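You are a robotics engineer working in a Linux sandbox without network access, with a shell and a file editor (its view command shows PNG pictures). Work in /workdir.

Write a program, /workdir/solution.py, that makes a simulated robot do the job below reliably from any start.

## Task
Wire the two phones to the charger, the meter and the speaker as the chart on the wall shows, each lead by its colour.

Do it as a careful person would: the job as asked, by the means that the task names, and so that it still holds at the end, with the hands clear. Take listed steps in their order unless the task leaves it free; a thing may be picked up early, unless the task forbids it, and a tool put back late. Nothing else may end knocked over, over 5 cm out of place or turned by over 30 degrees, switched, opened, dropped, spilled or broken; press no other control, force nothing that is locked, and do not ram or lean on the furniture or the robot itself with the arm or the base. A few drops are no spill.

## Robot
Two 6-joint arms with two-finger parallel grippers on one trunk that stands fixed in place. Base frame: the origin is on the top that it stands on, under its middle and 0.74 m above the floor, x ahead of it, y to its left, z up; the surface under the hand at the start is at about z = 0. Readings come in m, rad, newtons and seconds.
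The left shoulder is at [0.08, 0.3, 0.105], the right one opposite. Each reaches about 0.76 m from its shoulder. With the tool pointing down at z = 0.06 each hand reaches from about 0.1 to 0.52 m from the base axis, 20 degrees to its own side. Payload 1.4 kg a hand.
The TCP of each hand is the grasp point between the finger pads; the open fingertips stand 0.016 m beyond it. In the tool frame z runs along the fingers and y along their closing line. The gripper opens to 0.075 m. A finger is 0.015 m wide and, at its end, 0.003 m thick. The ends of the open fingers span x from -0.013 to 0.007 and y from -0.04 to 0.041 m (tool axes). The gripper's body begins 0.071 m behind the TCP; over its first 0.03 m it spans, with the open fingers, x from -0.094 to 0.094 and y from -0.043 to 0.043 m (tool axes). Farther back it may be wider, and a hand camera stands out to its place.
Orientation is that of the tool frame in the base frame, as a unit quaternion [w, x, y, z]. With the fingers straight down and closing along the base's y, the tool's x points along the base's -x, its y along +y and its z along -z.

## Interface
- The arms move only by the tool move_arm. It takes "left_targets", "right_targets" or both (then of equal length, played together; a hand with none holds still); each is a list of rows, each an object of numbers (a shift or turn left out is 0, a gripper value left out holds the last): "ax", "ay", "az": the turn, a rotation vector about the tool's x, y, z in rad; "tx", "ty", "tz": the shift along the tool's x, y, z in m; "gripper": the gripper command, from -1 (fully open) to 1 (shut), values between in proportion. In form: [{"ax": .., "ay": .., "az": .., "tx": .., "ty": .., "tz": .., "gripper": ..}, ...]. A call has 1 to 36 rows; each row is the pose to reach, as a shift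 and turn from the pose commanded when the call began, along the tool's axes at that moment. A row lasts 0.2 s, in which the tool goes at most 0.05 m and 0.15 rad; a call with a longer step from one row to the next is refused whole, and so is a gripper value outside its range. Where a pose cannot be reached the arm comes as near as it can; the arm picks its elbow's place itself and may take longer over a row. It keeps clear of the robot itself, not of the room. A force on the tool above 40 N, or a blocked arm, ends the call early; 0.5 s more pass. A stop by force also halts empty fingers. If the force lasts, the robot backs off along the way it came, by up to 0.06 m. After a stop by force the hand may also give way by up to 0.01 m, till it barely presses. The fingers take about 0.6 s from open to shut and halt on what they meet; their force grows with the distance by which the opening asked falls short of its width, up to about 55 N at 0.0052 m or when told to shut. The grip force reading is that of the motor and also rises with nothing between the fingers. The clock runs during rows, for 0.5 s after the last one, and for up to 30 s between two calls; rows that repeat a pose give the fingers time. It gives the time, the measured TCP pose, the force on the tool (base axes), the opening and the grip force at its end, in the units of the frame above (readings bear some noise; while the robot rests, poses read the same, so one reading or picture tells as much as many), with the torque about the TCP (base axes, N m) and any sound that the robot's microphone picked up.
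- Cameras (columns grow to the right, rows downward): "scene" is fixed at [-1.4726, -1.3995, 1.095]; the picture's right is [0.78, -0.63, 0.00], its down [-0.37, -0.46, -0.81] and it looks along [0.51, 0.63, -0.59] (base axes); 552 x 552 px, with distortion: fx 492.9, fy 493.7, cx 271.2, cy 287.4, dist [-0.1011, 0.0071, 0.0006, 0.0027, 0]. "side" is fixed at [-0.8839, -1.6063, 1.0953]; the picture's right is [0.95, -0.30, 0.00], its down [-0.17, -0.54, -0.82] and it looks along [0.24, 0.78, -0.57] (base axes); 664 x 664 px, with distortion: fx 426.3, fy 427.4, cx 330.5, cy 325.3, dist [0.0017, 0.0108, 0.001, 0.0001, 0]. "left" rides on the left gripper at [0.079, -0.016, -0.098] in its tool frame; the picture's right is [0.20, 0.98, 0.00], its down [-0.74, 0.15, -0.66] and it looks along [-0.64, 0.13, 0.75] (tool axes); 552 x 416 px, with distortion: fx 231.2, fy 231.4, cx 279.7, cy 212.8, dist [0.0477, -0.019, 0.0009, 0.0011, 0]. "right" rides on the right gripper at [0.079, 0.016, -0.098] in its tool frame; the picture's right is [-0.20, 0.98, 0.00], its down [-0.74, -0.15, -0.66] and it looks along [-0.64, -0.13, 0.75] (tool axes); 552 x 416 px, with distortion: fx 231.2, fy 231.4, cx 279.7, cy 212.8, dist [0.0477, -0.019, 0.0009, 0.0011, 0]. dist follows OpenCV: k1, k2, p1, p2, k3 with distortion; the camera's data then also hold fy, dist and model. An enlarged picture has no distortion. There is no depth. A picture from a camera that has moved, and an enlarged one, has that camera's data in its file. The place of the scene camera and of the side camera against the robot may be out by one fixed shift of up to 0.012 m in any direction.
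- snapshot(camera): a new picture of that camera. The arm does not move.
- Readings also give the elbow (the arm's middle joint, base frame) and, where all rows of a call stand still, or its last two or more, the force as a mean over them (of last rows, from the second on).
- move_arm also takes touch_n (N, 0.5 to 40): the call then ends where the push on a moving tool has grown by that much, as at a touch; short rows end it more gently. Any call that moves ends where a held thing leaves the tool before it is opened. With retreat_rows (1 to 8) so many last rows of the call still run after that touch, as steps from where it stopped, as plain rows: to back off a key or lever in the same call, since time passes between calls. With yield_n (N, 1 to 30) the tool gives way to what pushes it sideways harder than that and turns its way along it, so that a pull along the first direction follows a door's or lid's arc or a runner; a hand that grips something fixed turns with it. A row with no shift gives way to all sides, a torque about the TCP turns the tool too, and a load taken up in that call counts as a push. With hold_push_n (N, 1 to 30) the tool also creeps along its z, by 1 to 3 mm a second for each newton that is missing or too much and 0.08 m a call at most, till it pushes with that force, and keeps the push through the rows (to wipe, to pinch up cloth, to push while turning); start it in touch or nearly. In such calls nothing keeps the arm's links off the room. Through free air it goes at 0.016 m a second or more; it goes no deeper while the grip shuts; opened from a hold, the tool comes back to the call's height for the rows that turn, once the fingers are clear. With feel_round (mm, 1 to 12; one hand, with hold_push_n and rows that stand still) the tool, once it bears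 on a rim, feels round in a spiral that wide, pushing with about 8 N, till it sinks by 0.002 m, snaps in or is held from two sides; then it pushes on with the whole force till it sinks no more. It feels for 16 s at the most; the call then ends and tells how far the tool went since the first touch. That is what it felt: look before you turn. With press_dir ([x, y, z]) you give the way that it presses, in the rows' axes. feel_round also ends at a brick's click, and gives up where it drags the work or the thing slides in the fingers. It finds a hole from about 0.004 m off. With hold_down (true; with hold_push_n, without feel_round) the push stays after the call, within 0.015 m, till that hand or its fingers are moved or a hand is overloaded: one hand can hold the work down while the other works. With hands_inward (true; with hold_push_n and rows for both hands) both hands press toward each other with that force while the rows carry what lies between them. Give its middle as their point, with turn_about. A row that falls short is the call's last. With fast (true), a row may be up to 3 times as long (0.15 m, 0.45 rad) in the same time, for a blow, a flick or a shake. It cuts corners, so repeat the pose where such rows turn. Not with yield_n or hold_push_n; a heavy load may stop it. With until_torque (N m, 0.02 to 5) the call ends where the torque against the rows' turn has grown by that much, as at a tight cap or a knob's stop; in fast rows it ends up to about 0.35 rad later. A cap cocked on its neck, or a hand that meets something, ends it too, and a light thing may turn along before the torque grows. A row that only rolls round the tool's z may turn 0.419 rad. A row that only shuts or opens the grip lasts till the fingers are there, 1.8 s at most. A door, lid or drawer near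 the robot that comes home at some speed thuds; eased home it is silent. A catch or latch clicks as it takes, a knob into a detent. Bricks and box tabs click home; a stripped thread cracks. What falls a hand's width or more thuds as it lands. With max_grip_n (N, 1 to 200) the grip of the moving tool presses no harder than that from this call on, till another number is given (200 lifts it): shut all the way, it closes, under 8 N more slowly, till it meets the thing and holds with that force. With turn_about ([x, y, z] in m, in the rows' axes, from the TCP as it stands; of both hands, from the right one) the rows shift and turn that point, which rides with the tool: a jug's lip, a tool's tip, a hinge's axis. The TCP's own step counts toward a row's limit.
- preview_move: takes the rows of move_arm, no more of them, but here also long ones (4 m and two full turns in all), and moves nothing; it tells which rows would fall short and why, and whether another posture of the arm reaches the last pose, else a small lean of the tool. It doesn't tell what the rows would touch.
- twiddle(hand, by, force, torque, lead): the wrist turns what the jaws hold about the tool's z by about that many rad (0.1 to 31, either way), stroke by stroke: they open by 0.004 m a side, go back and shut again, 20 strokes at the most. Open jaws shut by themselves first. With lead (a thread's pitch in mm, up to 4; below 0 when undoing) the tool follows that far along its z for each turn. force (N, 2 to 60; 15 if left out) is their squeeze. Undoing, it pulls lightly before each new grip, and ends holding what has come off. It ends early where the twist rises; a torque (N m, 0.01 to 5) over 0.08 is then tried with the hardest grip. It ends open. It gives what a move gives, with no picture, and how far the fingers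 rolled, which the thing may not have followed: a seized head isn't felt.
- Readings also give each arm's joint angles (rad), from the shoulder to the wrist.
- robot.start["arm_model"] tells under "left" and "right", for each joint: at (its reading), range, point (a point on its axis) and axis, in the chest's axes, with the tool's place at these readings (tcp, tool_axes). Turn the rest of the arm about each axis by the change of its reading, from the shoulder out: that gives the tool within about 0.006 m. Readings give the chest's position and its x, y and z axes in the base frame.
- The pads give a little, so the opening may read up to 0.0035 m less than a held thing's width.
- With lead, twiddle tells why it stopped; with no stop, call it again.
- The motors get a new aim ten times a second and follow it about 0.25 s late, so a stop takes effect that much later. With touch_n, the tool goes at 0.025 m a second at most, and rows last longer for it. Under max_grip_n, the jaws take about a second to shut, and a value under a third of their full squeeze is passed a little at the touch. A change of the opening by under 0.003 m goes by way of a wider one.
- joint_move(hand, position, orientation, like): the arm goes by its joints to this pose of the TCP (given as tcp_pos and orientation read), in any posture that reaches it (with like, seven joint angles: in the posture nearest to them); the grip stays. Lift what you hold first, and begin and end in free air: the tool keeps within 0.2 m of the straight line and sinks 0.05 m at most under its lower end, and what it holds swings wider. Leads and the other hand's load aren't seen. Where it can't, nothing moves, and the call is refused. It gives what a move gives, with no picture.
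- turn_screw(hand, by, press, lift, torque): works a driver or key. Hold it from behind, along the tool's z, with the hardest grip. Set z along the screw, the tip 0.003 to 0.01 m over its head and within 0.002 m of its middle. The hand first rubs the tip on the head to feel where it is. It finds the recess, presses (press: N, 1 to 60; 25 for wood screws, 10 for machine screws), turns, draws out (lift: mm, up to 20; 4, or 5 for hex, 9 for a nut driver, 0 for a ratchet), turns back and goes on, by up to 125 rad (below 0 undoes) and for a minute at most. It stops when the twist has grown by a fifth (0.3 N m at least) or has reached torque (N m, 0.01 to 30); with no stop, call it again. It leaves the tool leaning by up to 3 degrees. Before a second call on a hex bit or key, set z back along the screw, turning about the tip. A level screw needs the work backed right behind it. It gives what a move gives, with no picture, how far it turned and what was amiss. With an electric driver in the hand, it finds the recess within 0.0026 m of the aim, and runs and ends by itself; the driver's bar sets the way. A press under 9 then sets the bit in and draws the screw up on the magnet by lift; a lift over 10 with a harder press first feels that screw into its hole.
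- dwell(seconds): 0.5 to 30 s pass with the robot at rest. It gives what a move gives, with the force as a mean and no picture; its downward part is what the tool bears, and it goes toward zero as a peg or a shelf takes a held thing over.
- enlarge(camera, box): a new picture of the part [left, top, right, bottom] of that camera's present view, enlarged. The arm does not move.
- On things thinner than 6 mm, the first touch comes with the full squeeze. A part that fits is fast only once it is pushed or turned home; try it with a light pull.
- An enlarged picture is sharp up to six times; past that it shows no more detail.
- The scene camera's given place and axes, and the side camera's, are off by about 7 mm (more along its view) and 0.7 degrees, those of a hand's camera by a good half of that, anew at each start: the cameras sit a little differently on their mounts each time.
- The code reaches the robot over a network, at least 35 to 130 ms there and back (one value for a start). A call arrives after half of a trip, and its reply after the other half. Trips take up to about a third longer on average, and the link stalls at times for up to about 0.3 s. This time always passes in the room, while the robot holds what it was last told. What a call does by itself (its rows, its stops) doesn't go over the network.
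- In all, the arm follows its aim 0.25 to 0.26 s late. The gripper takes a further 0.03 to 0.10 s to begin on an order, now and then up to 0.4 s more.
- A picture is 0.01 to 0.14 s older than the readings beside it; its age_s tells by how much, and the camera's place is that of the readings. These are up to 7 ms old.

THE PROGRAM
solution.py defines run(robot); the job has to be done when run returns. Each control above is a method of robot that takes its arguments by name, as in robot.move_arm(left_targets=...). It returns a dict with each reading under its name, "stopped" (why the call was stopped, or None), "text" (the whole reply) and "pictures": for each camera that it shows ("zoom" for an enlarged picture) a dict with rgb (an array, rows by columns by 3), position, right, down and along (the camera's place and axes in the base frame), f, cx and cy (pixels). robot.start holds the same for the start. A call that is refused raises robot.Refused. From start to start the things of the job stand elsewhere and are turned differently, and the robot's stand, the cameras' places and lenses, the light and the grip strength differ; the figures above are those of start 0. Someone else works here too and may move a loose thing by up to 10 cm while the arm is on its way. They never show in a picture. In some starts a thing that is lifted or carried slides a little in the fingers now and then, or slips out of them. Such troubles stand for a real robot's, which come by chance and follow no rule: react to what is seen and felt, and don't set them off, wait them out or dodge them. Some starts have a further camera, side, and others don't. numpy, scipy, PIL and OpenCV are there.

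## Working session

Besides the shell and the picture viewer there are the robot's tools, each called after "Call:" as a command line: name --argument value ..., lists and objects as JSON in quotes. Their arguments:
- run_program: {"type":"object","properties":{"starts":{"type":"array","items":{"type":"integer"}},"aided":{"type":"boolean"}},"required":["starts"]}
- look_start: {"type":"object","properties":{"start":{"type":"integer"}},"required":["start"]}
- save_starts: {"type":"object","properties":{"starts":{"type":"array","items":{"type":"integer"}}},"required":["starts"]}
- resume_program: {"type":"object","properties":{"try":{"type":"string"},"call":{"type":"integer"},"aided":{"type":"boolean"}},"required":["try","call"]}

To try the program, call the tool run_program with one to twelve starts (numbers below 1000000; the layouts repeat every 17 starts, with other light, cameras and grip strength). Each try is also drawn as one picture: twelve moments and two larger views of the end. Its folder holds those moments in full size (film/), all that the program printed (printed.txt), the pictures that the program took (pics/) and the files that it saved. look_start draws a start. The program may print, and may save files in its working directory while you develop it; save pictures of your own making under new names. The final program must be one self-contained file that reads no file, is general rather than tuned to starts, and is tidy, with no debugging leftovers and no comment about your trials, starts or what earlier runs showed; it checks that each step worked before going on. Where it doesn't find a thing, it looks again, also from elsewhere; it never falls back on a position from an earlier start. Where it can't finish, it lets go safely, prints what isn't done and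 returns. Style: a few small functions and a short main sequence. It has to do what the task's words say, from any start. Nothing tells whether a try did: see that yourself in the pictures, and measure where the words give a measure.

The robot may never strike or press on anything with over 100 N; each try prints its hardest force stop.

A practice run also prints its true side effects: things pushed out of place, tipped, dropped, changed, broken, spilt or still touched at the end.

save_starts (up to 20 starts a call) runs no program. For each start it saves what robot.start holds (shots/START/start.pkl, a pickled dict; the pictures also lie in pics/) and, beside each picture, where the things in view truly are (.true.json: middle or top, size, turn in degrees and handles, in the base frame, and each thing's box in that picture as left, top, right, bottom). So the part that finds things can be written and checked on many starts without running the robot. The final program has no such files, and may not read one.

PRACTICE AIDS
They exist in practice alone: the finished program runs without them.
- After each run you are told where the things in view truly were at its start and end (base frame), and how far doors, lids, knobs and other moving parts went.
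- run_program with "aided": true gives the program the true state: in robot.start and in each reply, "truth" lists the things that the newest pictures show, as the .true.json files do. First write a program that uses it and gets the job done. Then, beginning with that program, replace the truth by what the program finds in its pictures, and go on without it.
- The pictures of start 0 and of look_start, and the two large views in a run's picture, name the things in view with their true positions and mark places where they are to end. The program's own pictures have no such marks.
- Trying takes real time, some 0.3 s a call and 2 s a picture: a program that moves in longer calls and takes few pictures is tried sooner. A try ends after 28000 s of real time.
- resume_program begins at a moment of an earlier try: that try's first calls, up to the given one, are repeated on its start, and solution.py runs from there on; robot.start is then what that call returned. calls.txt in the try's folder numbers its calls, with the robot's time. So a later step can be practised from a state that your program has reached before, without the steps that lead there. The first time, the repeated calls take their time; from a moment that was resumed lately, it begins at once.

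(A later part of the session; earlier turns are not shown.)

```bash
cd /workdir && cat dev/e_find.py dev/f_handle.py
```

```text
# ---------------------------------------------------------------- finding things

LEAD_COLOURS = ('black', 'blue', 'orange', 'purple', 'red')
# maps with a point for each millimetre
TABLE = np.dstack(np.broadcast_arrays(np.c_[-450:-5], np.r_[-420:450], 4)) * MM
WALL = np.dstack(np.broadcast_arrays(200, np.r_[300:-350:-1], np.c_[80:350])) * MM
Plug = namedtuple('Plug', 'colour kind size pose')  # size is the body's width and height as it lies
CABLE = (4, 4)  # a stretch of cable is gripped like a plug of this size


class TopView(Picture):
    """A picture redrawn as a map of the table, as if under even light."""

    def __init__(self, picture):
        pixels = picture.pixels(TABLE)
        self.free = np.float32(peek(picture.free, pixels) > .99)
        rgb = np.where(self.free[..., None], peek(picture.rgb, pixels), TABLE_COLOUR)
        self.hsv = cv2.cvtColor(rgb, cv2.COLOR_RGB2HSV)
        light = cv2.medianBlur(np.uint8(np.clip(self.hsv[..., 2] * 255, 1, 255)), 31)
        self.hsv[..., 2] *= TABLE_COLOUR[1] * 255 / light

    def pixels(self, points):
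        return (points - TABLE[0, 0])[..., 1::-1] / MM

    def shows(self, tint):
        return likeness(self.hsv, TINT[tint]) * self.free

    def search(self, marks, seeds, least):
        """The level poses at these seeds where the marks match best, each well away from the better ones."""
        turns = np.array([level((0, 0, 0), yaw) for yaw in np.arange(-180, 180, 10) * DEG])
        poses, found = np.tile(turns, (len(seeds), 1, 1)), []
        poses[:, :3, 3] = np.repeat(seeds, len(turns), 0)
        scores = self.match(marks, poses, .5) if len(seeds) else np.zeros(1)
        while scores.max() > least and len(found) < 4:
            best = poses[scores.argmax()]
            found.append(best @ frame(-MIDDLE))
            say('  spot', round(float(scores.max()), 2), fmt(found[-1]))  #D
            near = np.abs(carry(inv(best), poses[:, :3, 3]))
            scores[(near[:, 0] < 24 * MM) & (near[:, 1] < 10 * MM)] = 0
        return found


def in_axes(covariance, pose):
    """A covariance given in a pose's axes, in those of its parent frame."""
    turn = np.kron(np.eye(2), pose[:3, :3])
    turn[:3, 3:] = np.cross(np.eye(3), pose[:3, 3]) @ pose[:3, :3]
    return turn @ covariance @ turn.T


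def guess_shelf(picture, covariance):
    """The shelf's rough pose, by its colours."""
    mean, wide, marks = np.zeros(6), covariance, shelf_spots()
    for blur, count in zip(np.geomspace(6, 1, 10), [6000] + [800] * 9):
        steps = RNG.multivariate_normal(mean, wide, count)
        poses = np.array([nudge(step) for step in steps])
        score = 150 * picture.match(marks, poses, blur * picture.f / 250) - .3 * dot(steps @ inv(covariance), steps)
        best = steps[np.argsort(-score)[:60]]
        wide = .75 * (best - mean).T @ (best - mean) / len(best) + .15 * wide
        mean = best.mean(0)
    return nudge(mean)


def see_shelf(hand, picture):
    """Fit the shelf, learn the arm's errors from it and correct the picture's pose; tells if it worked."""
    pose = hand.pose()
    covariance = in_axes(hand.unsureness()[1], pose)
    for attempt in range(3):
        start = guess_shelf(picture, covariance) if attempt or np.trace(hand.doubt[18:, 18:]) > 9e-3 else None
        shelf, unsure, share = fit(SHELF, [picture], np.eye(4), 4 * covariance, (8, 5, 3, 2, 1), start)
        say('  shelf', attempt, round(share, 2), len(SHELF.outline(picture, shelf)[0]), fmt(gap(pose, inv(shelf) @ pose)))  #D
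        if share > .55 and len(SHELF.outline(picture, shelf)[0]) > 40:
            picture.pose = inv(shelf) @ picture.pose
            hand.learn(inv(shelf) @ pose, in_axes(unsure, inv(pose) @ shelf))
            return True
    show('noshelf', picture, (SHELF, np.eye(4)))  #D
    return False


def chart_colours(picture):
    """The colours of the chart's lines from left to right, where all ten run side by side; or None."""
    rgb = peek(picture.rgb * picture.free[..., None], picture.pixels(WALL))
    hsv = cv2.cvtColor(rgb, cv2.COLOR_RGB2HSV)
    paper = cv2.morphologyEx(rgb.min(2), cv2.MORPH_CLOSE, np.ones((1, 17)))
    ink = (rgb.min(2) > 0) & (rgb.min(2) < .6 * paper)
    like = np.dstack([ink * .1] + [likeness(hsv * [1, 1, 0], TINT[colour]) for colour in LEAD_COLOURS[1:]])
    votes = Counter()
    for marks, row in zip(ink, like):
        runs = np.split(row, np.flatnonzero(np.diff(marks, prepend=False)))[1::2]
        lines = tuple(LEAD_COLOURS[run.mean(0).argmax()] for run in runs if 1 < len(run) < 15)
        votes[lines] += sorted(lines) == sorted(2 * LEAD_COLOURS)
    lines, count = votes.most_common(1)[0]
    say('chart', lines, count)  #D
    return lines if count > 5 else None


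def spot_plugs(view, colour):
    """The poses of what looks like a plug of this colour lying on the table, best first."""
    like = view.shows(colour)
    thick = cv2.blur(like, (7, 7)) * (cv2.blur(like, (35, 35)) < .6)
    return view.search(plug_spots(colour), TABLE[::2, ::2][thick[::2, ::2] > max(.6, np.sort(thick, None)[-2400])], .5)


def spot_cable(view, colour, pose):
    """Stretches of cable a little behind a plug that have bare table on both sides."""
    along = np.linspace(-12, 12, 7)
    marks = np.vstack([spots(colour, 2, along, [0], [0]), spots('green', 1, along, (-10, -6.5, 6.5, 10), [0])])
    seeds = TABLE[view.shows(colour) > .5]
    behind = carry(inv(pose), seeds)
    seeds = seeds[(behind[:, 0] < -55 * MM) & (norm(behind, axis=1) < .12) & (np.abs(behind[:, 1]) < -.4 * behind[:, 0])]
    found = view.search(marks * [MM, MM, MM, 1, 1], seeds, .75)
    return [Plug(colour, 'cable', CABLE, shift(z=-2 * MM) @ (
        part if part[:3, 0] @ pose[:3, 0] > 0 else part @ level(2 * MIDDLE, np.pi))) for part in found]


def examine(picture, colour, kinds, near):
    """The plug that lies near a point, of whichever of these kinds, flat or on its edge; or None."""
    guesses = [pose for pose in spot_plugs(TopView(picture), colour) if norm(middle(pose) - near) < 25 * MM]
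    sizes = {size: kind for kind in kinds for size in (PLUGS[kind][:2], PLUGS[kind][1::-1])}
    best, least = None, .7
    for guess, size in product(guesses[:1], sizes):
        prior = level([*guess[:2, 3], size[1] / 2 * MM], heading(guess))
        pose, _, share = fit(plug_shape(size, colour), [picture], prior, spread((4, 4, 2), (6, 6, 10), MIDDLE),
                             (5, 3, 2, 1))
        say('  examine', colour, size, fmt(pose), round(share, 2))  #D
        if share > least:
            best, least = Plug(colour, sizes[size], size, pose), share
    show('examine', picture, *([(plug_shape(best.size, colour), best.pose)] if best else []))  #D
    return best


def crowded(picture, plug):
    """Whether anything lies beside the plug, where the fingers would catch it."""
    half = plug.size[0] / 2
    picture.cover(carry(plug.pose, grid(*plug_box(plug.size).T)), 0)
    beside = grid(np.arange(-27, -5, .5), np.r_[-half - 7:-half - 1:.5, half + 1.5:half + 7.5:.5], [0]) * MM
    pixels = picture.pixels(carry(plug.pose, beside) * [1, 1, 0] + [0, 0, 2 * MM]).reshape(44, -1, 2)
    other = (1 - likeness(peek(picture.hsv, pixels), TINT['green'])) * peek(picture.free, pixels)
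    say('  crowded', round(float(cv2.blur(other, (4, 6)).max()), 2))  #D
    return cv2.blur(other, (4, 6)).max() > .7


# ---------------------------------------------------------------- the bench

SEARCH_PLACES = grid((-.11, -.24), np.linspace(-.33, .33, 6), [0])


class Bench:
    """Both hands, of which one works while the other is parked, and what is known of the table."""

    def __init__(self, robot):
        self.hands = [Hand(robot, 'right'), Hand(robot, 'left')]
        self.hand = None
        self.seated = set()  # the sockets that have their plug
        self.places = {}  # for each socket, where its plug was last
        self.clutter = np.full(TABLE.shape[:2], .05, np.float32)  # 0 where the table was last seen bare, else up to 1

    def use(self, hand):
        if self.hand not in (None, hand):
            self.hand.park()
        self.hand = hand
        return hand

    def seated_boxes(self):
        return [carry(socket_pose(name), plug_box(PLUGS[SOCKETS[name][1]])) for name in self.seated]

    def locate(self, point=None, size=None, tip=None):
        """A picture whose pose is put right by the shelf in it, and whether that worked."""
        picture = self.hand.look(point, size)
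        for box in self.seated_boxes():
            picture.cover(grid(*box.T), 2 * MM)
        if tip is not None:
            picture.cover(carry(self.hand.pose() @ tip, grid((-.05, 0), (-.008, .008), (-.006, .006))), MM)
        return picture, see_shelf(self.hand, picture)

    def look_over(self, place):
        """A picture from above of the table round a place, or None if no hand can take it."""
        hands = sorted(self.hands, key=lambda hand: hand is not self.hand)
        for yaw, hand, tilt in product((0, 35, -35, 70, -70), hands, (12, 22, 0, -10)):
            pose = tool((0, 0, 0), yaw * DEG, tilt * DEG)
            sight = carry(pose, [-.36, 0, 1])
            pose = frame([*place[:2], 0] + .23 * sight / sight[2]) @ pose @ frame(-hand.eye[:3, 3])
            if hand.leeway(pose) > .08:
                self.use(hand).travel(pose)
                picture = self.locate()[0]
                pixels = picture.pixels(TABLE)
                seen = peek(picture.free, pixels) > .99
                self.clutter[seen] = 1 - peek(likeness(picture.hsv, TINT['green']), pixels)[seen]
                show('over', picture)  #D
                return picture
        return None


def calibrate(bench, hand):
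    """Learn where the hand's camera, the arm and the shelf truly are."""
    if bench.hand:
        hand.errors[18:], hand.doubt[18:, 18:] = bench.hand.errors[18:], np.eye(3) * .012 ** 2
    side, here = bench.use(hand).outward, hand.pose()[:3, 3]
    hand.go(tool(here + [-.04, -.03 * side, .1], 0, 40 * DEG), tool(here + [-.04, -.08 * side, .2], 0, 80 * DEG))
    hand.calibrate_eye()
    hand.go(tool(here + [-.08, -.2 * side, .06], 0, 35 * DEG))
    seen = bench.locate()[1]
    for x, y, z, yaw, tilt in ((-.1, .03, .12, 0, 30), (-.06, .15, .08, 15, 40), (-.13, .07, .08, -25, 45),
                               (-.15, .09, .14, 20, 20), (-.06, .03, .075, 0, 35)):
        hand.go(tool((x, side * y - hand.errors[19], z if seen else z + .06), side * yaw * DEG, tilt * DEG))
        seen += bench.locate()[1]
    say(hand.side, 'eye', hand.eye[:3, 3] * 1000, 'shelf', hand.errors[18:] * 1000, seen)  #D
    if seen < 2:
        raise Trouble('the shelf is not to be seen')


def find_plugs(bench, colour, sockets):
    """Search the table, from where they were last, for the loose plugs that go to these sockets."""
    kinds, found = [SOCKETS[name][1] for name in sockets], []
    starts = [bench.places.get(name, socket_pose(name)[:3, 3] - [.11, 0, 0]) for name in sockets]
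    for place in [*starts, *sorted(SEARCH_PLACES, key=lambda place: norm(place - starts[0]))]:
        picture = bench.look_over(place)
        for score, guess in spot_plugs(picture, colour) if picture else ():
            say(' spot', colour, round(float(score), 2), fmt(guess))  #D
            if all(norm(middle(guess) - middle(plug.pose)) > 12 * MM for plug in found):
                close = bench.hand.look(middle(guess), .1)
                close.pose = picture.pose
                found += filter(None, [examine(close, colour, kinds, middle(guess))])
            for plugs in permutations(sorted(found, key=lambda plug: -plug.pose[1, 3]), len(kinds)):
                if [plug.kind for plug in plugs] == kinds:
                    bench.places.update(zip(sockets, (middle(plug.pose) for plug in plugs)))
                    return dict(zip(sockets, plugs))
    raise Trouble(f'a {colour} plug is not to be seen')


# ---------------------------------------------------------------- gripping a plug

TILT = 40 * DEG  # at this tilt the fingers' far edges stay clear of a device's face
GRIP_ROOM = 14 * MM
Grasp = namedtuple('Grasp', 'hand tilt turn')


def grasp_pose(size, tilt=TILT, turn=0.):
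    """The tool's pose in the frame of a level plug, with its fingertips just above the plug's underside."""
    return level(MIDDLE, turn) @ tool([-5.5 * MM, 0, (.7 - size[1] / 2) * MM], 0, tilt) @ frame(-FINGERTIP * [1, 0, 1])


def upright(pose):
    return level(middle(pose), heading(pose)) @ frame(-MIDDLE)


def on_edge(plug):
    return plug.size[0] < plug.size[1]


def clearance(bench, pose, width):
    """How far the gripper stays from the shelf, the devices, the seated plugs and the things beside the shelf."""
    finger = np.vstack([np.linspace(a, b, 6).reshape(-1, 3) for a, b in zip(FINGER, FINGER[1:])]) + [0, width / 2, 0]
    body = grid(np.linspace(-94, 94, 9), (-45, 0, 45), (-71, -100)) * MM
    points = carry(pose, np.vstack([finger, finger * [1, -1, 1], body]))[:, None]
    boxes = np.array([*SHELF.solids, *bench.seated_boxes(), [[-.3, -1, -1], [1, SHELF_ENDS[0] * MM - .065, .025]]])
    return np.maximum(boxes[:, 0] - points, points - boxes[:, 1]).max(2).min()


def possible_grasps(bench, plug):
    """The ways to grip a plug that are within reach and clear, or else the least cramped one."""
    room = {}
    for turn, tilt, hand in product((0, np.pi), (TILT, 22 * DEG, 5 * DEG)[on_edge(plug):], bench.hands):
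        pose = upright(plug.pose) @ grasp_pose(plug.size, tilt, turn)
        if hand.leeway(pose, aloft(pose)) > .05:
            room[Grasp(hand, tilt, turn)] = clearance(bench, pose, plug.size[0] * MM + GRIP_ROOM)
    if not room:
        raise Trouble(f'a {plug.colour} plug is out of reach')
    return [grasp for grasp in room if room[grasp] >= min(3 * MM, max(room.values()))]


def pick(bench, plug, grasp):
    """Look at the plug from close above and grip it; tells whether the grip is a full one.

    The fingers close gently, and if they meet a cable beside the plug they try again above it or farther on.
    """
    hand, shape = bench.use(grasp.hand), plug_shape(plug.size, plug.colour)
    opening = plug.size[0] * MM + GRIP_ROOM
    above = [shift(z=.06) @ upright(plug.pose) @ grasp_pose(plug.size, min(tilt * DEG, grasp.tilt), grasp.turn)
             for tilt in (15, 25, 40)]
    hand.travel(max(above, key=lambda pose: hand.leeway(pose) > .05), grip=opening)
    picture = hand.look(middle(plug.pose), .07)
    pose, _, share = fit(shape, [picture], plug.pose, spread((4, 4, 2), (3, 2, 5), MIDDLE), (8, 5, 3, 1))
    say(' plug', fmt(pose), fmt(gap(plug.pose, pose)), round(share, 2)); show('plug', picture, (shape, pose))  #D
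    if share < .55:
        raise Trouble(f'a {plug.colour} plug is no longer where it was')
    for x, z in np.array([(0, 0), (0, 4.5), (7, 0), (7, 4.5)]) * MM:
        grip = upright(pose) @ shift(x, 0, z) @ grasp_pose(plug.size, grasp.tilt, grasp.turn)
        hand.go(shift(z=.02) @ grip)
        hand.go(grip, stride=7 * MM)
        say(' miss', fmt(gap(hand.pose(), grip)))  #D
        hand.close(10)
        say(' width', hand.read('width') * 1000, plug.size, hand.read('gripper_force')); show('shut', hand.look(middle(pose), .07))  #D
        if -2.5 < hand.read('width') / MM - plug.size[0] < 1:
            hand.close(20 if z else 200)
            say(' firm', hand.read('width') * 1000, hand.read('gripper_force'))  #D
            return not x + z
        hand.open(opening)
    raise Trouble(f'the fingers do not close on a {plug.colour} plug alone')


def let_go(hand):
    hand.open(min(hand.read('width') + 9 * MM, FULL_WIDTH))
    hand.go(shift(z=.05) @ hand.pose() @ shift(z=-.015))


def put_down(bench, plug, grasp, costs):
    """Lay the held plug on the cheapest bare spot within reach; gives that spot. One on its edge is tipped over."""
    hand, tip_over = grasp.hand, on_edge(plug) * RNG.choice((-1, 1)) * 40 * DEG
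    grip = frame(axes=rot([tip_over, 0, 0])) @ grasp_pose(plug.size, grasp.tilt, grasp.turn)
    costs = costs + 1.5 * cv2.blur(bench.clutter, (41, 55))[::10, ::10].ravel()
    yaws = np.arange(-3, 4) * 40 * DEG
    for spot, yaw in zip(*np.unravel_index(np.argsort(costs[:, None] + .15 * np.abs(yaws), None)[:900],
                                           (len(SPOTS), len(yaws)))):
        pose = level([*SPOTS[spot, :2], (plug.size[1] / 2 + 1.5) * MM], yaws[yaw]) @ frame(-MIDDLE) @ grip
        if hand.leeway(pose, aloft(pose)) > .08:
            say('PUT', SPOTS[spot] * 1000, round(yaws[yaw] / DEG), round(float(costs[spot]), 3))  #D
            hand.travel(shift(z=.02) @ pose, stride=25 * MM)
            hand.go(pose, stride=8 * MM)
            let_go(hand)
            return SPOTS[spot]
    raise Trouble(f'there is no room for a {plug.colour} plug')


# ---------------------------------------------------------------- plugging in

STIFFNESS = np.array([80, 80, 80, 10, 10, 10])  # of the joints, in N m per radian
STAND_OFF, AIM_HIGH = 3 * MM, .6 * MM


def see_held(hand, plug):
    """Measure the plug's pose in the fingers."""
    prior, shape = hand.pose() @ inv(grasp_pose(plug.size)), plug_shape(plug.size, plug.colour)
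    picture = hand.look(middle(prior), .045)
    if plug.colour != 'black':
        hand.hide_fingers(picture, [-hand.outward])
    pose, _, share = fit(shape, [picture], prior, spread((3.5, 1.2, 2), (1, 3, .7), MIDDLE), (5, 3, 2, 1, 1))
    x, _, z, _, pitch, _ = gap(prior @ frame(MIDDLE), pose @ frame(MIDDLE))
    say(' held', fmt(gap(prior, pose)), round(share, 2)); show('held', picture, (shape, pose))  #D
    if share < .55 or abs(x) > 6 * MM or z < -4 * MM or abs(pitch) > 6 * DEG:
        raise Trouble(f'a {plug.colour} plug has shifted in the fingers')
    return inv(hand.pose()) @ pose


def see_tip(bench, tip, seat):
    """The pose of the held plug's tip in the frame of its socket."""
    picture, seen = bench.locate(seat[:3, 3], .22, tip)
    if not seen:
        raise Trouble('a socket is not to be seen')
    return inv(seat) @ picture.pose @ inv(bench.hand.eye) @ tip


def aim(bench, tip, seat, goal):
    """Bring the tip to a pose in front of its socket; gives the pose that it came to."""
    pose = see_tip(bench, tip, seat)
    for allowed in np.array([.6, .7, .8, .9, 1.1]) * MM:
        bench.hand.glide(gap(pose @ inv(tip), goal @ inv(tip)), np.array([.02, 0, 0]))
        pose = see_tip(bench, tip, seat)
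        say(' aim', fmt(gap(goal, pose)))  #D
        if np.abs(gap(goal, pose)[1:3]).max() < allowed:
            break
    return pose


def push(bench, tip, seat, pose):
    """Push the plug with growing force till it snaps home; if it does not, draw it back. Tells if it is home.

    The joints are soft, so each is turned on by as much as the force will bend it back.
    """
    hand = bench.hand
    start, sent, hand.heard = shift(-pose[0, 3]) @ hand.pose(), hand.joints(), ''

    def press(depth, force):
        nonlocal sent
        before, joints = sent, hand.reach(shift(depth) @ start, sent)
        tcp, rates = hand.forward(joints)
        sent = joints + rates.T @ np.r_[force, 0, 0, np.cross(tcp[:3, :3] @ tip[:3, 3], [force, 0, 0])] / STIFFNESS
        hand.play(np.linspace(before, sent, 5)[[0, 1, 2, 3, 4, 4]])

    def tip_now():
        place = (inv(seat) @ bench.locate(seat[:3, 3], .22, tip)[0].pose @ inv(hand.eye) @ tip)[:3, 3]
        say('  push', force, fmt(shift(*place)), hand.read('ft_force'), hand.heard)  #D
        return place

    depth = 0
    for force in (0, 2, 4.5, 7, 10, 13, 16, 20):
        press(np.clip(depth, 0, .014) + 2 * MM, force)
        depth, *aside = tip_now() - [0, 0, AIM_HIGH]
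        if 'snap' in hand.heard:
            press(depth, 0)
            return True
        if force > 4 and depth < 2 * MM and (np.abs(aside).max() > 2.2 * MM or force > 12):
            break
    for force in (0, -4, -8, -12):
        press(-10 * MM, force)
        if tip_now()[0] < -4 * MM:
            break
    press(-20 * MM, 0)
    return False


def plug_in(bench, plug, socket):
    """Measure the held plug against the plain front of the shelf, aim it and push it home."""
    hand, seat, to_tip = bench.hand, socket_pose(socket), shift(PLUGS[plug.kind][2] * MM)
    showing = shift(-.05, seat[1, 3], .022) @ grasp_pose(plug.size)
    hand.travel(showing, stride=25 * MM)
    for lift in (0, .6 * MM, 0):
        tip = see_held(hand, plug) @ to_tip
        hand.go(seat @ shift(-.022) @ inv(tip), stride=15 * MM)
        if push(bench, tip, seat, aim(bench, tip, seat, shift(-STAND_OFF, 0, AIM_HIGH + lift))):
            bench.seated.add(socket)
            bench.places[socket] = middle(seat)
            say('SEATED', socket)  #D
            return let_go(hand)
        hand.go(showing, stride=15 * MM)
    raise Trouble(f'a {plug.colour} plug does not go into {socket}')
```

```bash
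cd /workdir && cat dev/g_job.py dev/hook.py dev/x8.py; cat tmp/lib.py tmp/mock.py tmp/ev.sh
```

```text
# ---------------------------------------------------------------- the leads

SPOTS = TABLE[::10, ::10].reshape(-1, 3)
LOOP_DEPTH, LOOP_MARGIN = -.195, .025  # how far a connected lead's loop reaches, behind and beside its sockets
SPAN = .28  # plugs of one lead that are farther apart drag each other
MOST_MOVES, ROUNDS = 10, 1


class Lead:
    """A lead with its two sockets, left one first, and the leads that are connected before it."""

    def __init__(self, colour, sockets):
        self.colour, self.sockets, self.earlier = colour, sockets, []
        self.ys = [socket_pose(name)[1, 3] for name in sockets]

    def loose(self, bench):
        return [name for name in self.sockets if name not in bench.seated]

    def covers(self, places, margin=0.):
        """Whether its loop will lie over these places."""
        inside = np.abs(places[..., 1] - np.mean(self.ys)) < np.ptp(self.ys) / 2 + LOOP_MARGIN + margin
        return inside & (places[..., 0] > LOOP_DEPTH - margin)

    def allows(self, bench, socket, places):
        """Whether this end can go to these places without crossing or dragging the other end."""
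        end = self.sockets.index(socket)
        apart = places - bench.places[self.sockets[1 - end]]
        return (norm(apart, axis=-1) < SPAN) & (apart[..., 1] * (1 - 2 * end) > .03)

    def costs(self, bench, socket, wish):
        """For each spot on the table, how badly it suits this end when that should lie near wish."""
        outside = (SPOTS[:, 0] > -.08) | (SPOTS[:, 0] < -.27) | (SPOTS[:, 1] < -.32)
        covered = np.any([outside] + [lead.covers(SPOTS, 8 * MM) for lead in self.earlier], 0)
        return norm(SPOTS - wish, axis=1) + .3 * ~self.allows(bench, socket, SPOTS) + .5 * covered + outside


def read_chart(bench):
    """The leads that the chart on the wall shows."""
    for x, y in ((-.12, -.03), (-.06, -.03), (-.12, .04)):
        bench.hand.travel(tool((x, y, .23), 0, 80 * DEG))
        picture = bench.hand.look(np.array([.2, -.035, .2]), .52)
        show('chart', picture)  #D
        colours = chart_colours(picture)
        if colours:
            return [Lead(colour, [name for name, line in zip(SOCKETS, colours) if line == colour])
                    for colour in LEAD_COLOURS]
    raise Trouble('the chart cannot be read')


def put_in_order(bench, leads):
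    """Leads that go to the right come first, and of two that go the same way, the one that ends farther on."""
    pictures = [picture for y in (.19, -.02, -.23) if (picture := bench.look_over([-.13, y]))]
    ranks = {}
    for lead in leads:
        seen = [middle(pose) for picture in pictures for score, pose in spot_plugs(picture, lead.colour) if score > .7]
        say('survey', lead.colour, np.round(np.array(seen) * 1000).tolist())  #D
        if seen:
            bench.places.update(dict.fromkeys(lead.sockets, np.median(seen, 0)))
        else:
            find_plugs(bench, lead.colour, lead.sockets)
        goal = np.mean(lead.ys)
        ranks[lead] = (1, -goal) if goal > np.mean([bench.places[name][1] for name in lead.sockets]) else (0, goal)
    leads.sort(key=ranks.get)
    for i, lead in enumerate(leads):
        lead.earlier = leads[:i]
    say('ORDER', [lead.colour for lead in leads])  #D


def move_plug(bench, lead, socket, plug, wish, connect):
    """Pick up a plug. Plug it in if that is asked and the grip allows it, else lay it down near wish."""
    grasps, grip = possible_grasps(bench, plug), grasp_pose(plug.size)
    direct = {grasp: min(.25, grasp.hand.leeway(upright(plug.pose) @ grip, socket_pose(socket) @ grip, aloft(socket_pose(socket) @ grip)))
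              for grasp in grasps if connect and grasp.tilt == TILT and not grasp.turn}
    connect, costs = max(direct.values(), default=0) > .08, lead.costs(bench, socket, wish)
    if connect:
        grasp = max(direct, key=lambda grasp: (direct[grasp], grasp.hand is bench.hand))
    else:
        goal = SPOTS[costs.argmin()]
        grasp = min(grasps, key=lambda grasp: (grasp.turn, -grasp.hand.outward * (goal[1] + grasp.hand.errors[19])))
        bench.look_over(goal)
    say('MOVE', lead.colour, socket, plug.size, fmt(plug.pose), connect, grasp.hand.side, round(grasp.tilt / DEG), round(grasp.turn), grasp.hand.reply['clock'])  #D
    try:
        if pick(bench, plug, grasp) and connect:
            plug_in(bench, plug, socket)
    finally:
        if grasp.hand.holds():
            bench.places[socket] = put_down(bench, plug, grasp, costs)


def clear_loop(bench, lead, later):
    """Move a plug of a later lead from where this lead's loop will lie; tells if there was one."""
    for other in later:
        if any(lead.covers(bench.places[name], .04) for name in other.loose(bench)):
            plugs = find_plugs(bench, other.colour, other.loose(bench))
            for name in sorted(plugs, key=lambda name: -abs(bench.places[name][1] - np.mean(lead.ys))):
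                if lead.covers(bench.places[name]):
                    move_plug(bench, other, name, plugs[name], bench.places[name], False)
                    return True
    return False


def advance(bench, lead):
    """Plug in one end of a lead or, where that would cross or drag the other end, bring one nearer."""
    plugs = find_plugs(bench, lead.colour, lead.loose(bench))
    wishes = {name: socket_pose(name)[:3, 3] * [0, 1, 0] - [.1, 0, 0] for name in plugs}
    ready = [name for name in plugs if lead.allows(bench, name, middle(socket_pose(name)))]
    name = max(ready or plugs, key=lambda name: (
        norm(bench.places[name] - wishes[name]) - lead.costs(bench, name, wishes[name]).min()))
    move_plug(bench, lead, name, plugs[name], wishes[name], name in ready)


def connect(bench, lead, later):
    """Make room for a lead and plug in both of its ends, trying again after a mishap."""
    clear = False
    for _ in range(MOST_MOVES):
        if not lead.loose(bench):
            return
        try:
            clear = clear or not clear_loop(bench, lead, later)
            if clear:
                advance(bench, lead)
        except (Trouble, bench.hand.robot.Refused) as trouble:
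            print(f'Trying again: {trouble}')
            let_go(bench.hand)


def inspect(bench, leads):
    """Look whether each plug is still in its socket."""
    colours = {name: lead.colour for lead in leads for name in lead.sockets}
    for y in (.135, -.04, -.205):
        picture = bench.look_over([-.06, y])
        for name in [name for name in bench.seated if picture and abs(socket_pose(name)[1, 3] - y) < .07]:
            body = spots(colours[name], 1, (-20, -15, -10), (-2, 2), [3]) * [MM, MM, MM, 1, 1]
            score = bench.hand.hide_fingers(picture).match(body, socket_pose(name)[None], .5)[0]
            say('inspect', name, round(float(score), 2))  #D
            if score < -.5:
                bench.seated.remove(name)


def run(robot):
    bench = Bench(robot)
    try:
        for hand in bench.hands:
            calibrate(bench, hand)
        leads = read_chart(bench)
        put_in_order(bench, leads)
        for _ in range(ROUNDS):
            for i, lead in enumerate(leads):
                connect(bench, lead, leads[i + 1:])
            inspect(bench, leads)
            if len(bench.seated) == len(SOCKETS):
                break
        bench.hand.park()
    except (Trouble, robot.Refused) as trouble:
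        print(f'Giving up: {trouble}')
    empty = [name for name in SOCKETS if name not in bench.seated]
    print(f'Not plugged in: {", ".join(empty)}' if empty else 'All five leads are plugged in.')

# ---- development hook
import pickle, time, os, traceback
np.set_printoptions(suppress=True, precision=2, linewidth=200)
class Rec:
    def __init__(s, robot, replay=None, upto=0):
        s.robot = robot; s.log = []; s.replay = []; s.Refused = getattr(robot, 'Refused', Exception)
        if replay:
            s.start, log = load_log(replay); s.replay = log[:upto]
        else: s.start = robot.start
    def __getattr__(s, name):
        def call(**k):
            if s.replay:
                n, k0, r = s.replay.pop(0); assert n == name, (n, name, len(s.log))
            else:
                if s.robot is None: raise SystemExit('log over')
                r = getattr(s.robot, name)(**k)
            s.log.append((name, k, r))
            for l in r['text'].split('\n'):
                if name != 'enlarge' and not l.startswith(('stops so far', 'left_', 'right_', 'chest', 'clock', 'left joints', 'right joints')): print('  ![%d]' % len(s.log), l[:300])
            return r
        return call
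    def dump(s):
        log = []
        for n, k, r in s.log:
            r = dict(r); r.pop('text', None) if False else None
            if r.get('pictures'): r['pictures'] = {c: dict(p, rgb=cv2.imencode('.png', p['rgb'])[1]) for c, p in r['pictures'].items()}
            log.append((n, k, r))
        pickle.dump((s.start, log), open('log.pkl', 'wb'))
def load_log(path):
    start, log = pickle.load(open(path + '/log.pkl', 'rb'))
    for n, k, r in log:
        for p in (r.get('pictures') or {}).values(): p['rgb'] = cv2.imdecode(p['rgb'], 1)
    return start, log
def draw(picture, items, s=1.5):
    im = cv2.resize((np.clip(picture.rgb,0,1) ** .8 * 255 * (.7 + .3 * picture.free[..., None])).astype(np.uint8)[:, :, ::-1], None, fx=s, fy=s, interpolation=cv2.INTER_CUBIC)
    for shape, pose in items:
        for u in picture.project(shape.outline(picture, pose)[1]):
            cv2.circle(im, tuple(int(v) for v in np.clip((u + .5) * s * 16 - 8, -1e6, 1e6)), 16, (255, 255, 0), -1, cv2.LINE_AA, 4)
    return np.ascontiguousarray(np.rot90(im, 2))
def show(name, picture, *items):
    cv2.imwrite('d%03d_%s.jpg' % (len(REC.log), name), draw(picture, items))
def fmt(pose_or_step):
    v = gap(np.eye(4), pose_or_step) if np.ndim(pose_or_step) == 2 else pose_or_step
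    return '[%.1f %.1f %.1f | %.1f %.1f %.1f]' % (*(v[:3] / MM), *(v[3:] / DEG))
def say(*a): print('[%d]' % len(REC.log), *a)
_main = run
def run(robot):
    global REC
    REC = Rec(robot, *REPLAY)
    try: _main(REC)
    except Exception: traceback.print_exc(file=__import__('sys').stdout)
    finally:
        if robot is not None: REC.dump()
def high_pose(hand, place, extra):
    away = np.array(place[:2]) + hand.errors[18:20] - hand.points[0, :2]
    for more, tilt in product((extra, extra / 2, 0), range(40, 125, 5)):
        pose = tool(place, np.arctan2(away[1], away[0]) + more, tilt * DEG)
        if hand.leeway(pose) > .1: return pose
    raise Trouble('high')
def run(robot):
    bench = Bench(robot)
    for hand in bench.hands: calibrate(bench, hand)
    right, left = bench.hands
    y0 = 0
    for colour, hand, names, ya, yb in (('black', left, ['speaker AUX', 'white phone jack'], .17, .25), ('purple', right, ['meter OUT', 'pink phone USB'], -.11, -.19)):
        bench.places.update(dict.fromkeys(names, np.array([-.13, (ya + yb) / 2 - y0, 0])))
        for trial, (fav, extra) in enumerate(((1, 30), (0, 0), (1, 0), (0, 20))):
          try:
            bench.use(hand)
            plugs = find_plugs(bench, colour, names)
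            say('PLUGS', [(p.size, fmt(p.pose)) for p in plugs.values()])
            S, A = (np.array([ya, yb]) if fav else np.array([yb, ya])) - y0
            s = np.sign(A - S)
            plug = plugs[names[int(s > 0)]]
            grasp = [g for g in possible_grasps(bench, plug) if g.hand is hand][0]
            pick(bench, plug, grasp)
            x, y = middle(plug.pose)[:2]
            turn = -s * extra * DEG
            hand.go(aloft(hand.pose()), *[high_pose(hand, (-.14, y, z), 0) for z in (.22, .34, .46)], stride=25 * MM)
            way = [(-.1, A, .46), (-.1, A, .46), (-.1, A, .38), (-.14, A - s * .11, .27), (-.18, A - s * .16, .15)]
            poses = [high_pose(hand, p, turn) for p in way]
            say('WAY', colour, fav, extra, 'A', round(A * 1000), 'S', round(S * 1000), [(round(heading(p) / DEG), round(np.arccos(-p[2, 2]) / DEG)) for p in poses])
            hand.go(poses[0], stride=20 * MM); robot.dwell(seconds=1)
            hand.go(*poses[2:], shift(-.06, S, .045) @ grasp_pose(plug.size, grasp.tilt, grasp.turn), stride=15 * MM)
            hand.go(shift(-.06, S, .006) @ grasp_pose(plug.size, grasp.tilt, grasp.turn), stride=10 * MM)
            let_go(hand)
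            bench.places.update(dict.fromkeys(names, np.array([-.11, (A + S) / 2, 0])))
          except (Trouble, IndexError) as t:
            say('TROUBLE', t); let_go(hand)
        try:
            plugs = find_plugs(bench, colour, names)
            say('PLUGS', [(p.size, fmt(p.pose)) for p in plugs.values()])
        except Trouble as t: say('TROUBLE', t)
    for i in range(40): print('.' * 60)
import sys,os; os.chdir('/workdir')
FILES=[f for f in ('a_geom.py','b_vision.py','c_things.py','d_hand.py','e_find.py','f_handle.py','g_job.py') if os.path.exists('dev/'+f)]
src='def run(r):pass\n'+''.join(open('dev/'+f).read() for f in FILES)+'\nREPLAY=()\n'+open('dev/hook.py').read()
open('tmp/_all.py','w').write(src)
exec(compile(src,'tmp/_all.py','exec'))
class Fake:
    def __init__(s,start): s.start=start
def montage(ims,cols,cell=460,out='tmp/a.png'):
    ims=[cv2.resize(i,(cell,int(cell*i.shape[0]/i.shape[1])),interpolation=cv2.INTER_AREA) for i in ims]
    h=max(i.shape[0] for i in ims); r=np.zeros((h*-(-len(ims)//cols),cell*cols,3),np.uint8)
    for k,i in enumerate(ims): r[k//cols*h:k//cols*h+i.shape[0],k%cols*cell:k%cols*cell+cell]=i
    cv2.imwrite(out,r)
def load_fits(run):
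    start,log=pickle.load(open(run+'/log.pkl','rb')); fits=pickle.load(open(run+'/fits.pkl','rb'))
    def pic(f):
        shot=dict(log[f['n']-1][2]['pictures']['zoom']); shot['rgb']=cv2.imdecode(shot['rgb'],1)
        p=Picture(shot,f['pose'].copy(),f['gains']); p.free=np.unpackbits(f['free'])[:p.free.size].reshape(p.free.shape).astype(np.float32); return p
    return fits,pic
def load_shown(run,*names):
    start,log=pickle.load(open('runs/'+run+'/log.pkl','rb')); out=[]
    for f in pickle.load(open('runs/'+run+'/shown.pkl','rb')):
        if f['name'] in names:
            shot=dict(log[f['n']-1][2]['pictures']['zoom']); shot['rgb']=cv2.imdecode(shot['rgb'],1)
            p=Picture(shot,f['pose'].copy(),f['gains']); p.free=np.unpackbits(f['free'])[:p.free.size].reshape(p.free.shape).astype(np.float32); p.n=f['n']; p.info=f; p.run=run; out.append(p)
    return out
exec(open('/workdir/tmp/lib.py').read())
import json,glob
VERB=len(sys.argv)>1
def layout(s):
    things={}
    for f in glob.glob(f'shots/{s}/pics/*.true.json'):
        for t in json.load(open(f))['things']: things[(t['name'],tuple(t['centre']))]=t
    ref={'test speaker':(.035,.175),'charge meter':(.03,-.166),'pink phone':(.067,-.263),'bench charger':(.045,-.04)}
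    o=[np.array(t['centre'][:2])-ref[t['name']] for t in things.values() if t['name'] in ref][0]
    P={}
    for c in LEAD_COLOURS:
        L=[t for t in things.values() if t['name']==c+' lead']
        if L:
            k=np.array(L[0]['corners'])[:,:2]-o; k=k[np.argsort(k[:,0])]; d=unit(k[2:].mean(0)-k[:2].mean(0)); m=k[2:].mean(0)+.022*d
            n=np.array([-d[1],d[0]]); P[c]=[level([*(m+sg*.027*n),.005],np.arctan2(d[1],d[0]))@frame(-MIDDLE) for sg in (1,-1)]
        else:
            y={'blue':-.265,'orange':.08}[c]; P[c]=[level([-.12,y+sg*.027,.005]) for sg in (1,-1)]
    return o,P
COL=dict(zip(SOCKETS,('red','black','black','blue','red','blue','orange','orange','purple','purple')))
class Mock:
    Refused=KeyError
    def __init__(s,start): s.start=start; s.r=dict(start); s.t=0; s.calls=0; s.pics=0; s.lim=9
    def move_arm(s,max_grip_n=None,**k):
        (key,rows),=k.items(); side=key.split('_')[0]; h=H[side]; assert 1<=len(rows)<=36
        base=h.reading(); last=np.eye(4); q=h.joints()
        for r in rows:
            p=nudge(np.array([r[k] for k in ROW_KEYS])); g=gap(last,p); assert norm(g[:3])<.05 and norm(g[3:])<.15,g; last=p
            q=h.solve(base@p,lambda j:h.forward(j)[0],q); s.lim=min(s.lim,*(q-h.limits[:,0]),*(h.limits[:,1]-q))
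            if 'gripper' in r: s.r[side+'_width']=(1-r['gripper'])/2*.075 or W['size'][0]*MM-.0005
        p=base@last; s.r=dict(s.r); s.r[side+'_tcp_pos']=p[:3,3]; s.r[side+'_orientation']=np.roll(Rotation.from_matrix(p[:3,:3]).as_quat(),1)
        s.r[side+'_joint angles']=np.insert(q,2,0); s.t+=.2*len(rows)+.7; s.r['clock']=round(s.t); s.r['stopped']=None; s.calls+=1
        return s.r
class Pic:
    def __init__(s,pose): s.pose=pose; s.free=np.zeros((4,4),np.float32); s.hsv=np.zeros((4,4,3),np.float32)
    def cover(s,*a): pass
    def pixels(s,p): return p[...,:2]*0
    def match(s,*a): return [1]
def look(s,*a): R.pics+=1; return Pic(s.pose()@s.eye)
Hand.look=look; Hand.hide_fingers=lambda s,p,*a:p; Hand.calibrate_eye=lambda s:None
see_shelf=lambda h,p:True; show=lambda *a:None; chart_colours=lambda p:tuple(COL.values())
LOG=[]
def say(*a):
    if a[0] in('MOVE','PUT','ORDER'): LOG.append(a)
    if VERB and a[0] in('MOVE','PUT','ORDER','SEATED'): print(*a)
def spot_plugs(p,c): return [(1,W[n]) for n in SOCKETS if COL[n]==c and n not in B.seated]
def examine(p,c,kinds,near):
    n=min((n for n in SOCKETS if COL[n]==c),key=lambda n:norm(middle(W[n])-near)); k=SOCKETS[n][1]; return Plug(c,k,PLUGS[k][:2],W[n])
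def fit(shape,pics,prior,*a): return prior,None,1.
_push=push
def push(bench,tip,seat,pose):
    def loc(*a):
        bench.hand.heard='snap' if np.random.rand()<.3 else ''; p=bench.hand.look(); p.pose=shift(.004)@p.pose; return p,True
    bench.locate=loc; ok=_push(bench,tip,seat,pose); del bench.locate; return ok
_mp=move_plug
def move_plug(bench,lead,socket,plug,*a):
    W['size']=plug.size
    bench.clutter[:]=0
    for n in SOCKETS:
        if n not in bench.seated:
            a_,b_=[tuple(((carry(W[n],[x,0,0])[:2]-TABLE[0,0,:2])/MM).astype(int)[::-1].tolist()) for x in (.01,-.17)]
            cv2.line(bench.clutter,a_,b_,1,4); cv2.line(bench.clutter,a_,tuple(((carry(W[n],[-.03,0,0])[:2]-TABLE[0,0,:2])/MM).astype(int)[::-1].tolist()),1,12)
    _mp(bench,lead,socket,plug,*a); W[socket]=level(bench.places[socket])@frame(-MIDDLE)
_B=Bench.__init__
def init(s,robot):
    global H,B; _B(s,robot); H={h.side:h for h in s.hands}; B=s
    for h in s.hands: h.errors[18:20]=O
Bench.__init__=init
for s in map(int,sys.argv[1:] or range(17)):
    O,P=layout(s); W={}
    for c in P:
        for n,p in zip([n for n in SOCKETS if COL[n]==c],P[c]): W[n]=p
    R=Mock(pickle.load(open(f'shots/{s}/start.pkl','rb'))); LOG.clear(); t=time.time(); _main(R)
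    print(s,'t',round(R.t),'calls',R.calls,'pics',R.pics,'lim %.2f'%R.lim,'cpu %.0f'%(time.time()-t),' '.join((a[1][:3]+('' if a[5] else '>')+a[6][0]) if a[0]=='MOVE' else '(%d,%d,%d)'%(a[1][0],a[1][1],a[2]) if a[0]=='PUT' else '' for a in LOG))
#!/bin/sh
# key events of a run
grep -E "MOVE|PUT|SEATED|ORDER|Trying|Giving|!\[|Not plugged|All five|Traceback" /workdir/runs/$1/printed.txt | grep -v -E "stops so far|heard: snap" | cut -c1-${2:-150}
```

```bash
cd /workdir && cat tmp/mm.py tmp/lay.py tmp/top.py tmp/sp.py tmp/harv2.py; ls runs/018_start13 | head -60; ls shots/7/pics
```

```text
import sys,cv2,numpy as np,json,os
# usage: mm.py out cols cell files...   (hand pictures are turned upright)
out=sys.argv[1]; cols=int(sys.argv[2]); cell=int(sys.argv[3]); fs=sys.argv[4:]
ims=[]
for f in fs:
    im=cv2.imread(f)
    j=f[:-4]+'.json'
    if os.path.exists(j):
        c=json.load(open(j))
        if 'down' in c and c['down'][2]>0: im=np.rot90(im,2)
    s=cell/max(im.shape[:2])
    im=cv2.resize(im,None,fx=s,fy=s,interpolation=cv2.INTER_AREA if s<1 else cv2.INTER_CUBIC)
    im=np.ascontiguousarray(im)
    p=f.split('/')
    cv2.putText(im,(p[1][:3]+' ' if p[0]=='runs' else '')+p[-1][:-4],(4,14),0,0.45,(0,255,255),1)
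    ims.append(im)
rows=[]
for i in range(0,len(ims),cols):
    g=ims[i:i+cols]; h=max(x.shape[0] for x in g)
    r=np.zeros((h,cell*cols,3),np.uint8)
    for k,x in enumerate(g): r[:x.shape[0],k*cell:k*cell+x.shape[1]]=x
    rows.append(r)
cv2.imwrite(out,np.vstack(rows))
import json,glob,numpy as np,cv2
COL={'black':(30,30,30),'orange':(0,128,255),'red':(0,0,220),'purple':(200,50,160),'blue':(230,80,30)}
ims=[]
for s in range(17):
    things={}
    for f in glob.glob(f'shots/{s}/pics/*.true.json'):
        for t in json.load(open(f))['things']: things[(t['name'],tuple(t['centre']))]=t
    ref={'test speaker':(.035,.175),'charge meter':(.03,-.166),'pink phone':(.067,-.263),'guide disc':(-.004,-.435),'bench charger':(.045,-.04)}
    o=[np.array(t['centre'][:2])-ref[t['name']] for t in things.values() if t['name'] in ref and t['name']!='guide disc'][0]
    im=np.full((230,460,3),200,np.uint8)
    P=lambda p:(int(200-(p[1]-o[1])*620),int(15-(p[0]-o[0])*620))
    cv2.line(im,P(o+[0,.228]),P(o+[0,-.307]),(60,120,160),3)
    for y,c in ((195,'red'),(155,'black'),(97,'black'),(70,'blue'),(2,'red'),(-40,'blue'),(-82,'orange'),(-146,'orange'),(-186,'purple'),(-263,'purple')): cv2.circle(im,P(o+[0,y/1000]),4,COL[c],-1)
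    for t in things.values():
        c=t['name'].split()[0]
        if t['name'].endswith('lead'): cv2.polylines(im,[np.array([P(p) for p in t['corners']])],True,COL[c],1)
        elif t['name'].endswith('plug'): cv2.circle(im,P(t['centre']),5,COL[c],-1)
        elif 'cap' in t['name'] or 'knob' in t['name']: cv2.circle(im,P(t['centre']),4,(0,150,0),1)
    cv2.line(im,P([0.1,0]),P([.5,0]),(255,255,255),1)
    cv2.putText(im,'%d x0 %.3f y0 %.3f'%(s,*o),(4,222),0,.5,(0,0,0),1); cv2.rectangle(im,(0,0),(459,229),(0,0,0),1); ims.append(im)
ims.append(ims[0]*0)
cv2.imwrite('tmp/a.png',np.vstack([np.hstack(ims[i:i+3]) for i in range(0,18,3)]))
exec(open('/workdir/tmp/lib.py').read())
def load_views(run):
    out=[]
    for x,y,rgb,free,pose,f,c in pickle.load(open(f'runs/{run}/views.pkl','rb')):
        p=Picture.__new__(Picture); p.rgb=rgb.astype(np.float32); p.hsv=cv2.cvtColor(p.rgb,cv2.COLOR_RGB2HSV); p.free=free.astype(np.float32); p.pose=pose; p.f=f; p.centre=c; out.append(p)
    return out
def mosaic(views):
    im=np.zeros(TABLE.shape,np.float32); best=np.full(TABLE.shape[:2],9.)
    for p in views:
        u=p.pixels(TABLE); seen=peek(p.free,u)>.99; d=norm(TABLE-p.pose[:3,3],axis=-1); m=seen&(d<best)
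        im[m]=peek(p.rgb,u)[m]; best[m]=d[m]
    return np.ascontiguousarray((np.clip(im,0,1)**.7*255).astype(np.uint8)[::-1,::-1,::-1])
if __name__=='__main__':
    ims=[]
    for r in sys.argv[1:]:
        im=np.ascontiguousarray(mosaic(load_views(r))[10:370,130:790]); cv2.putText(im,str(int(r.split('start')[1])%17),(4,24),0,.8,(0,255,255),2); ims.append(im)
    montage(ims,2,690)
exec(open('/workdir/tmp/lib.py').read())
import glob
show=lambda *a:None; OUT=[]
say=lambda *a:OUT.append(a)
for r in sorted(glob.glob('runs/01[46]_*')):
    for p in load_shown(r[5:],'chart'):
        OUT.clear(); c=chart_colours(p); print(r[5:],OUT[0][2],c==('red','black','black','blue','red','blue','orange','orange','purple','purple'),end='; ')
print()
for r in sorted(glob.glob('runs/016_*')):
    P=load_shown(r[5:],'over'); s=''
    for c in LEAD_COLOURS:
        F=[]
        for p in P:
            OUT.clear(); q=spot_plugs(TopView(p),c); F+=[(o[1],x) for o,x in zip(OUT,q)]
        G=[]
        for sc,x in sorted(F,key=lambda f:-f[0]):
            for g in G:
                if norm(middle(g[0][1])-middle(x))<.012 and abs(gap(g[0][1],x)[5])<1: g.append((sc,x)); break
            else: G.append([(sc,x)])
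        s+=' | '+c[:3]+' '+' '.join('%d:%s'%(len(g),'%.0f-%.0f'%(g[-1][0]*100,g[0][0]*100)) for g in G)
    print(r[9:],s)
# replays a run offline with its own solution.py and stores the pictures given to show() (overs, examine, plug, shut ...)
import sys,os,pickle,io,contextlib,time
run=os.path.abspath(sys.argv[1]); d='/tmp/hv_'+os.path.basename(run); os.makedirs(d,exist_ok=True); os.chdir(d)
G={'__name__':'x'}; exec(compile(open(run+'/solution.py').read(),'s','exec'),G)
np=G['np']; G['REPLAY']=(run,10**9); out=[]
Pic=G['Picture']; init=Pic.__init__
def init2(s,shot,pose,gains): init(s,shot,pose,gains); s.n=len(G['REC'].log); s.gains=gains
Pic.__init__=init2
def show(name,p,*items):
    L=sys._getframe(1).f_locals
    out.append(dict(name=name,n=p.n,pose=p.pose.copy(),gains=p.gains,free=np.packbits(p.free>.5),poses=[i[1] for i in items],
        args={k:(tuple(L[k]) if k=='plug' else L[k]) for k in ('colour','kinds','near','plug') if k in L}))
G['show']=show; t=time.time()
try:
    with contextlib.redirect_stdout(io.StringIO()): G['run'](None)
except SystemExit: pass
pickle.dump(out,open(run+'/shown.pkl','wb')); print(os.path.basename(run),len(out),len(G['REC'].log),round(time.time()-t))
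calls.txt
d031_over.jpg
d032_examine.jpg
d033_examine.jpg
d035_plug.jpg
d039_shut.jpg
d050_over.jpg
d051_examine.jpg
d052_examine.jpg
d054_plug.jpg
d058_shut.jpg
film
film.png
log.pkl
pics
printed.txt
shown.pkl
solution.py
000_left.json
000_left.png
000_left.true.json
000_right.json
000_right.png
000_right.true.json
000_scene.json
000_scene.png
000_scene.true.json
000_side.json
000_side.png
000_side.true.json
```

View /workdir/start0/pics/000_scene.png

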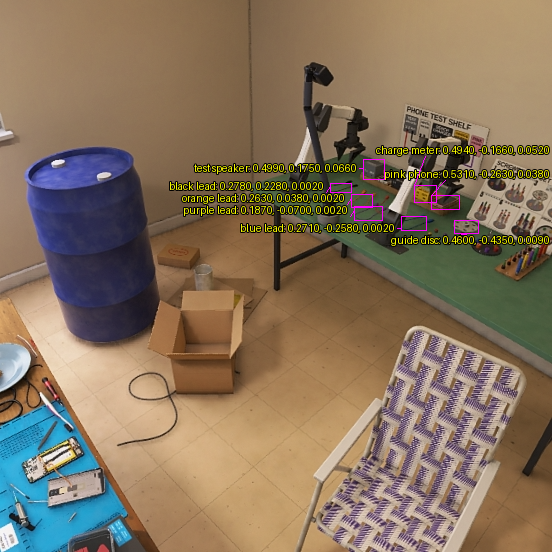

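```bash
cd /workdir && ls runs/016_start17/*.pkl; python3 tmp/top.py 016_start17 016_start24 016_start25 016_start29 016_start33 016_start27 && cp tmp/a.png tmp/b.png && python3 tmp/lay.py
```

```text
runs/016_start17/log.pkl
runs/016_start17/shown.pkl
runs/016_start17/views.pkl
```

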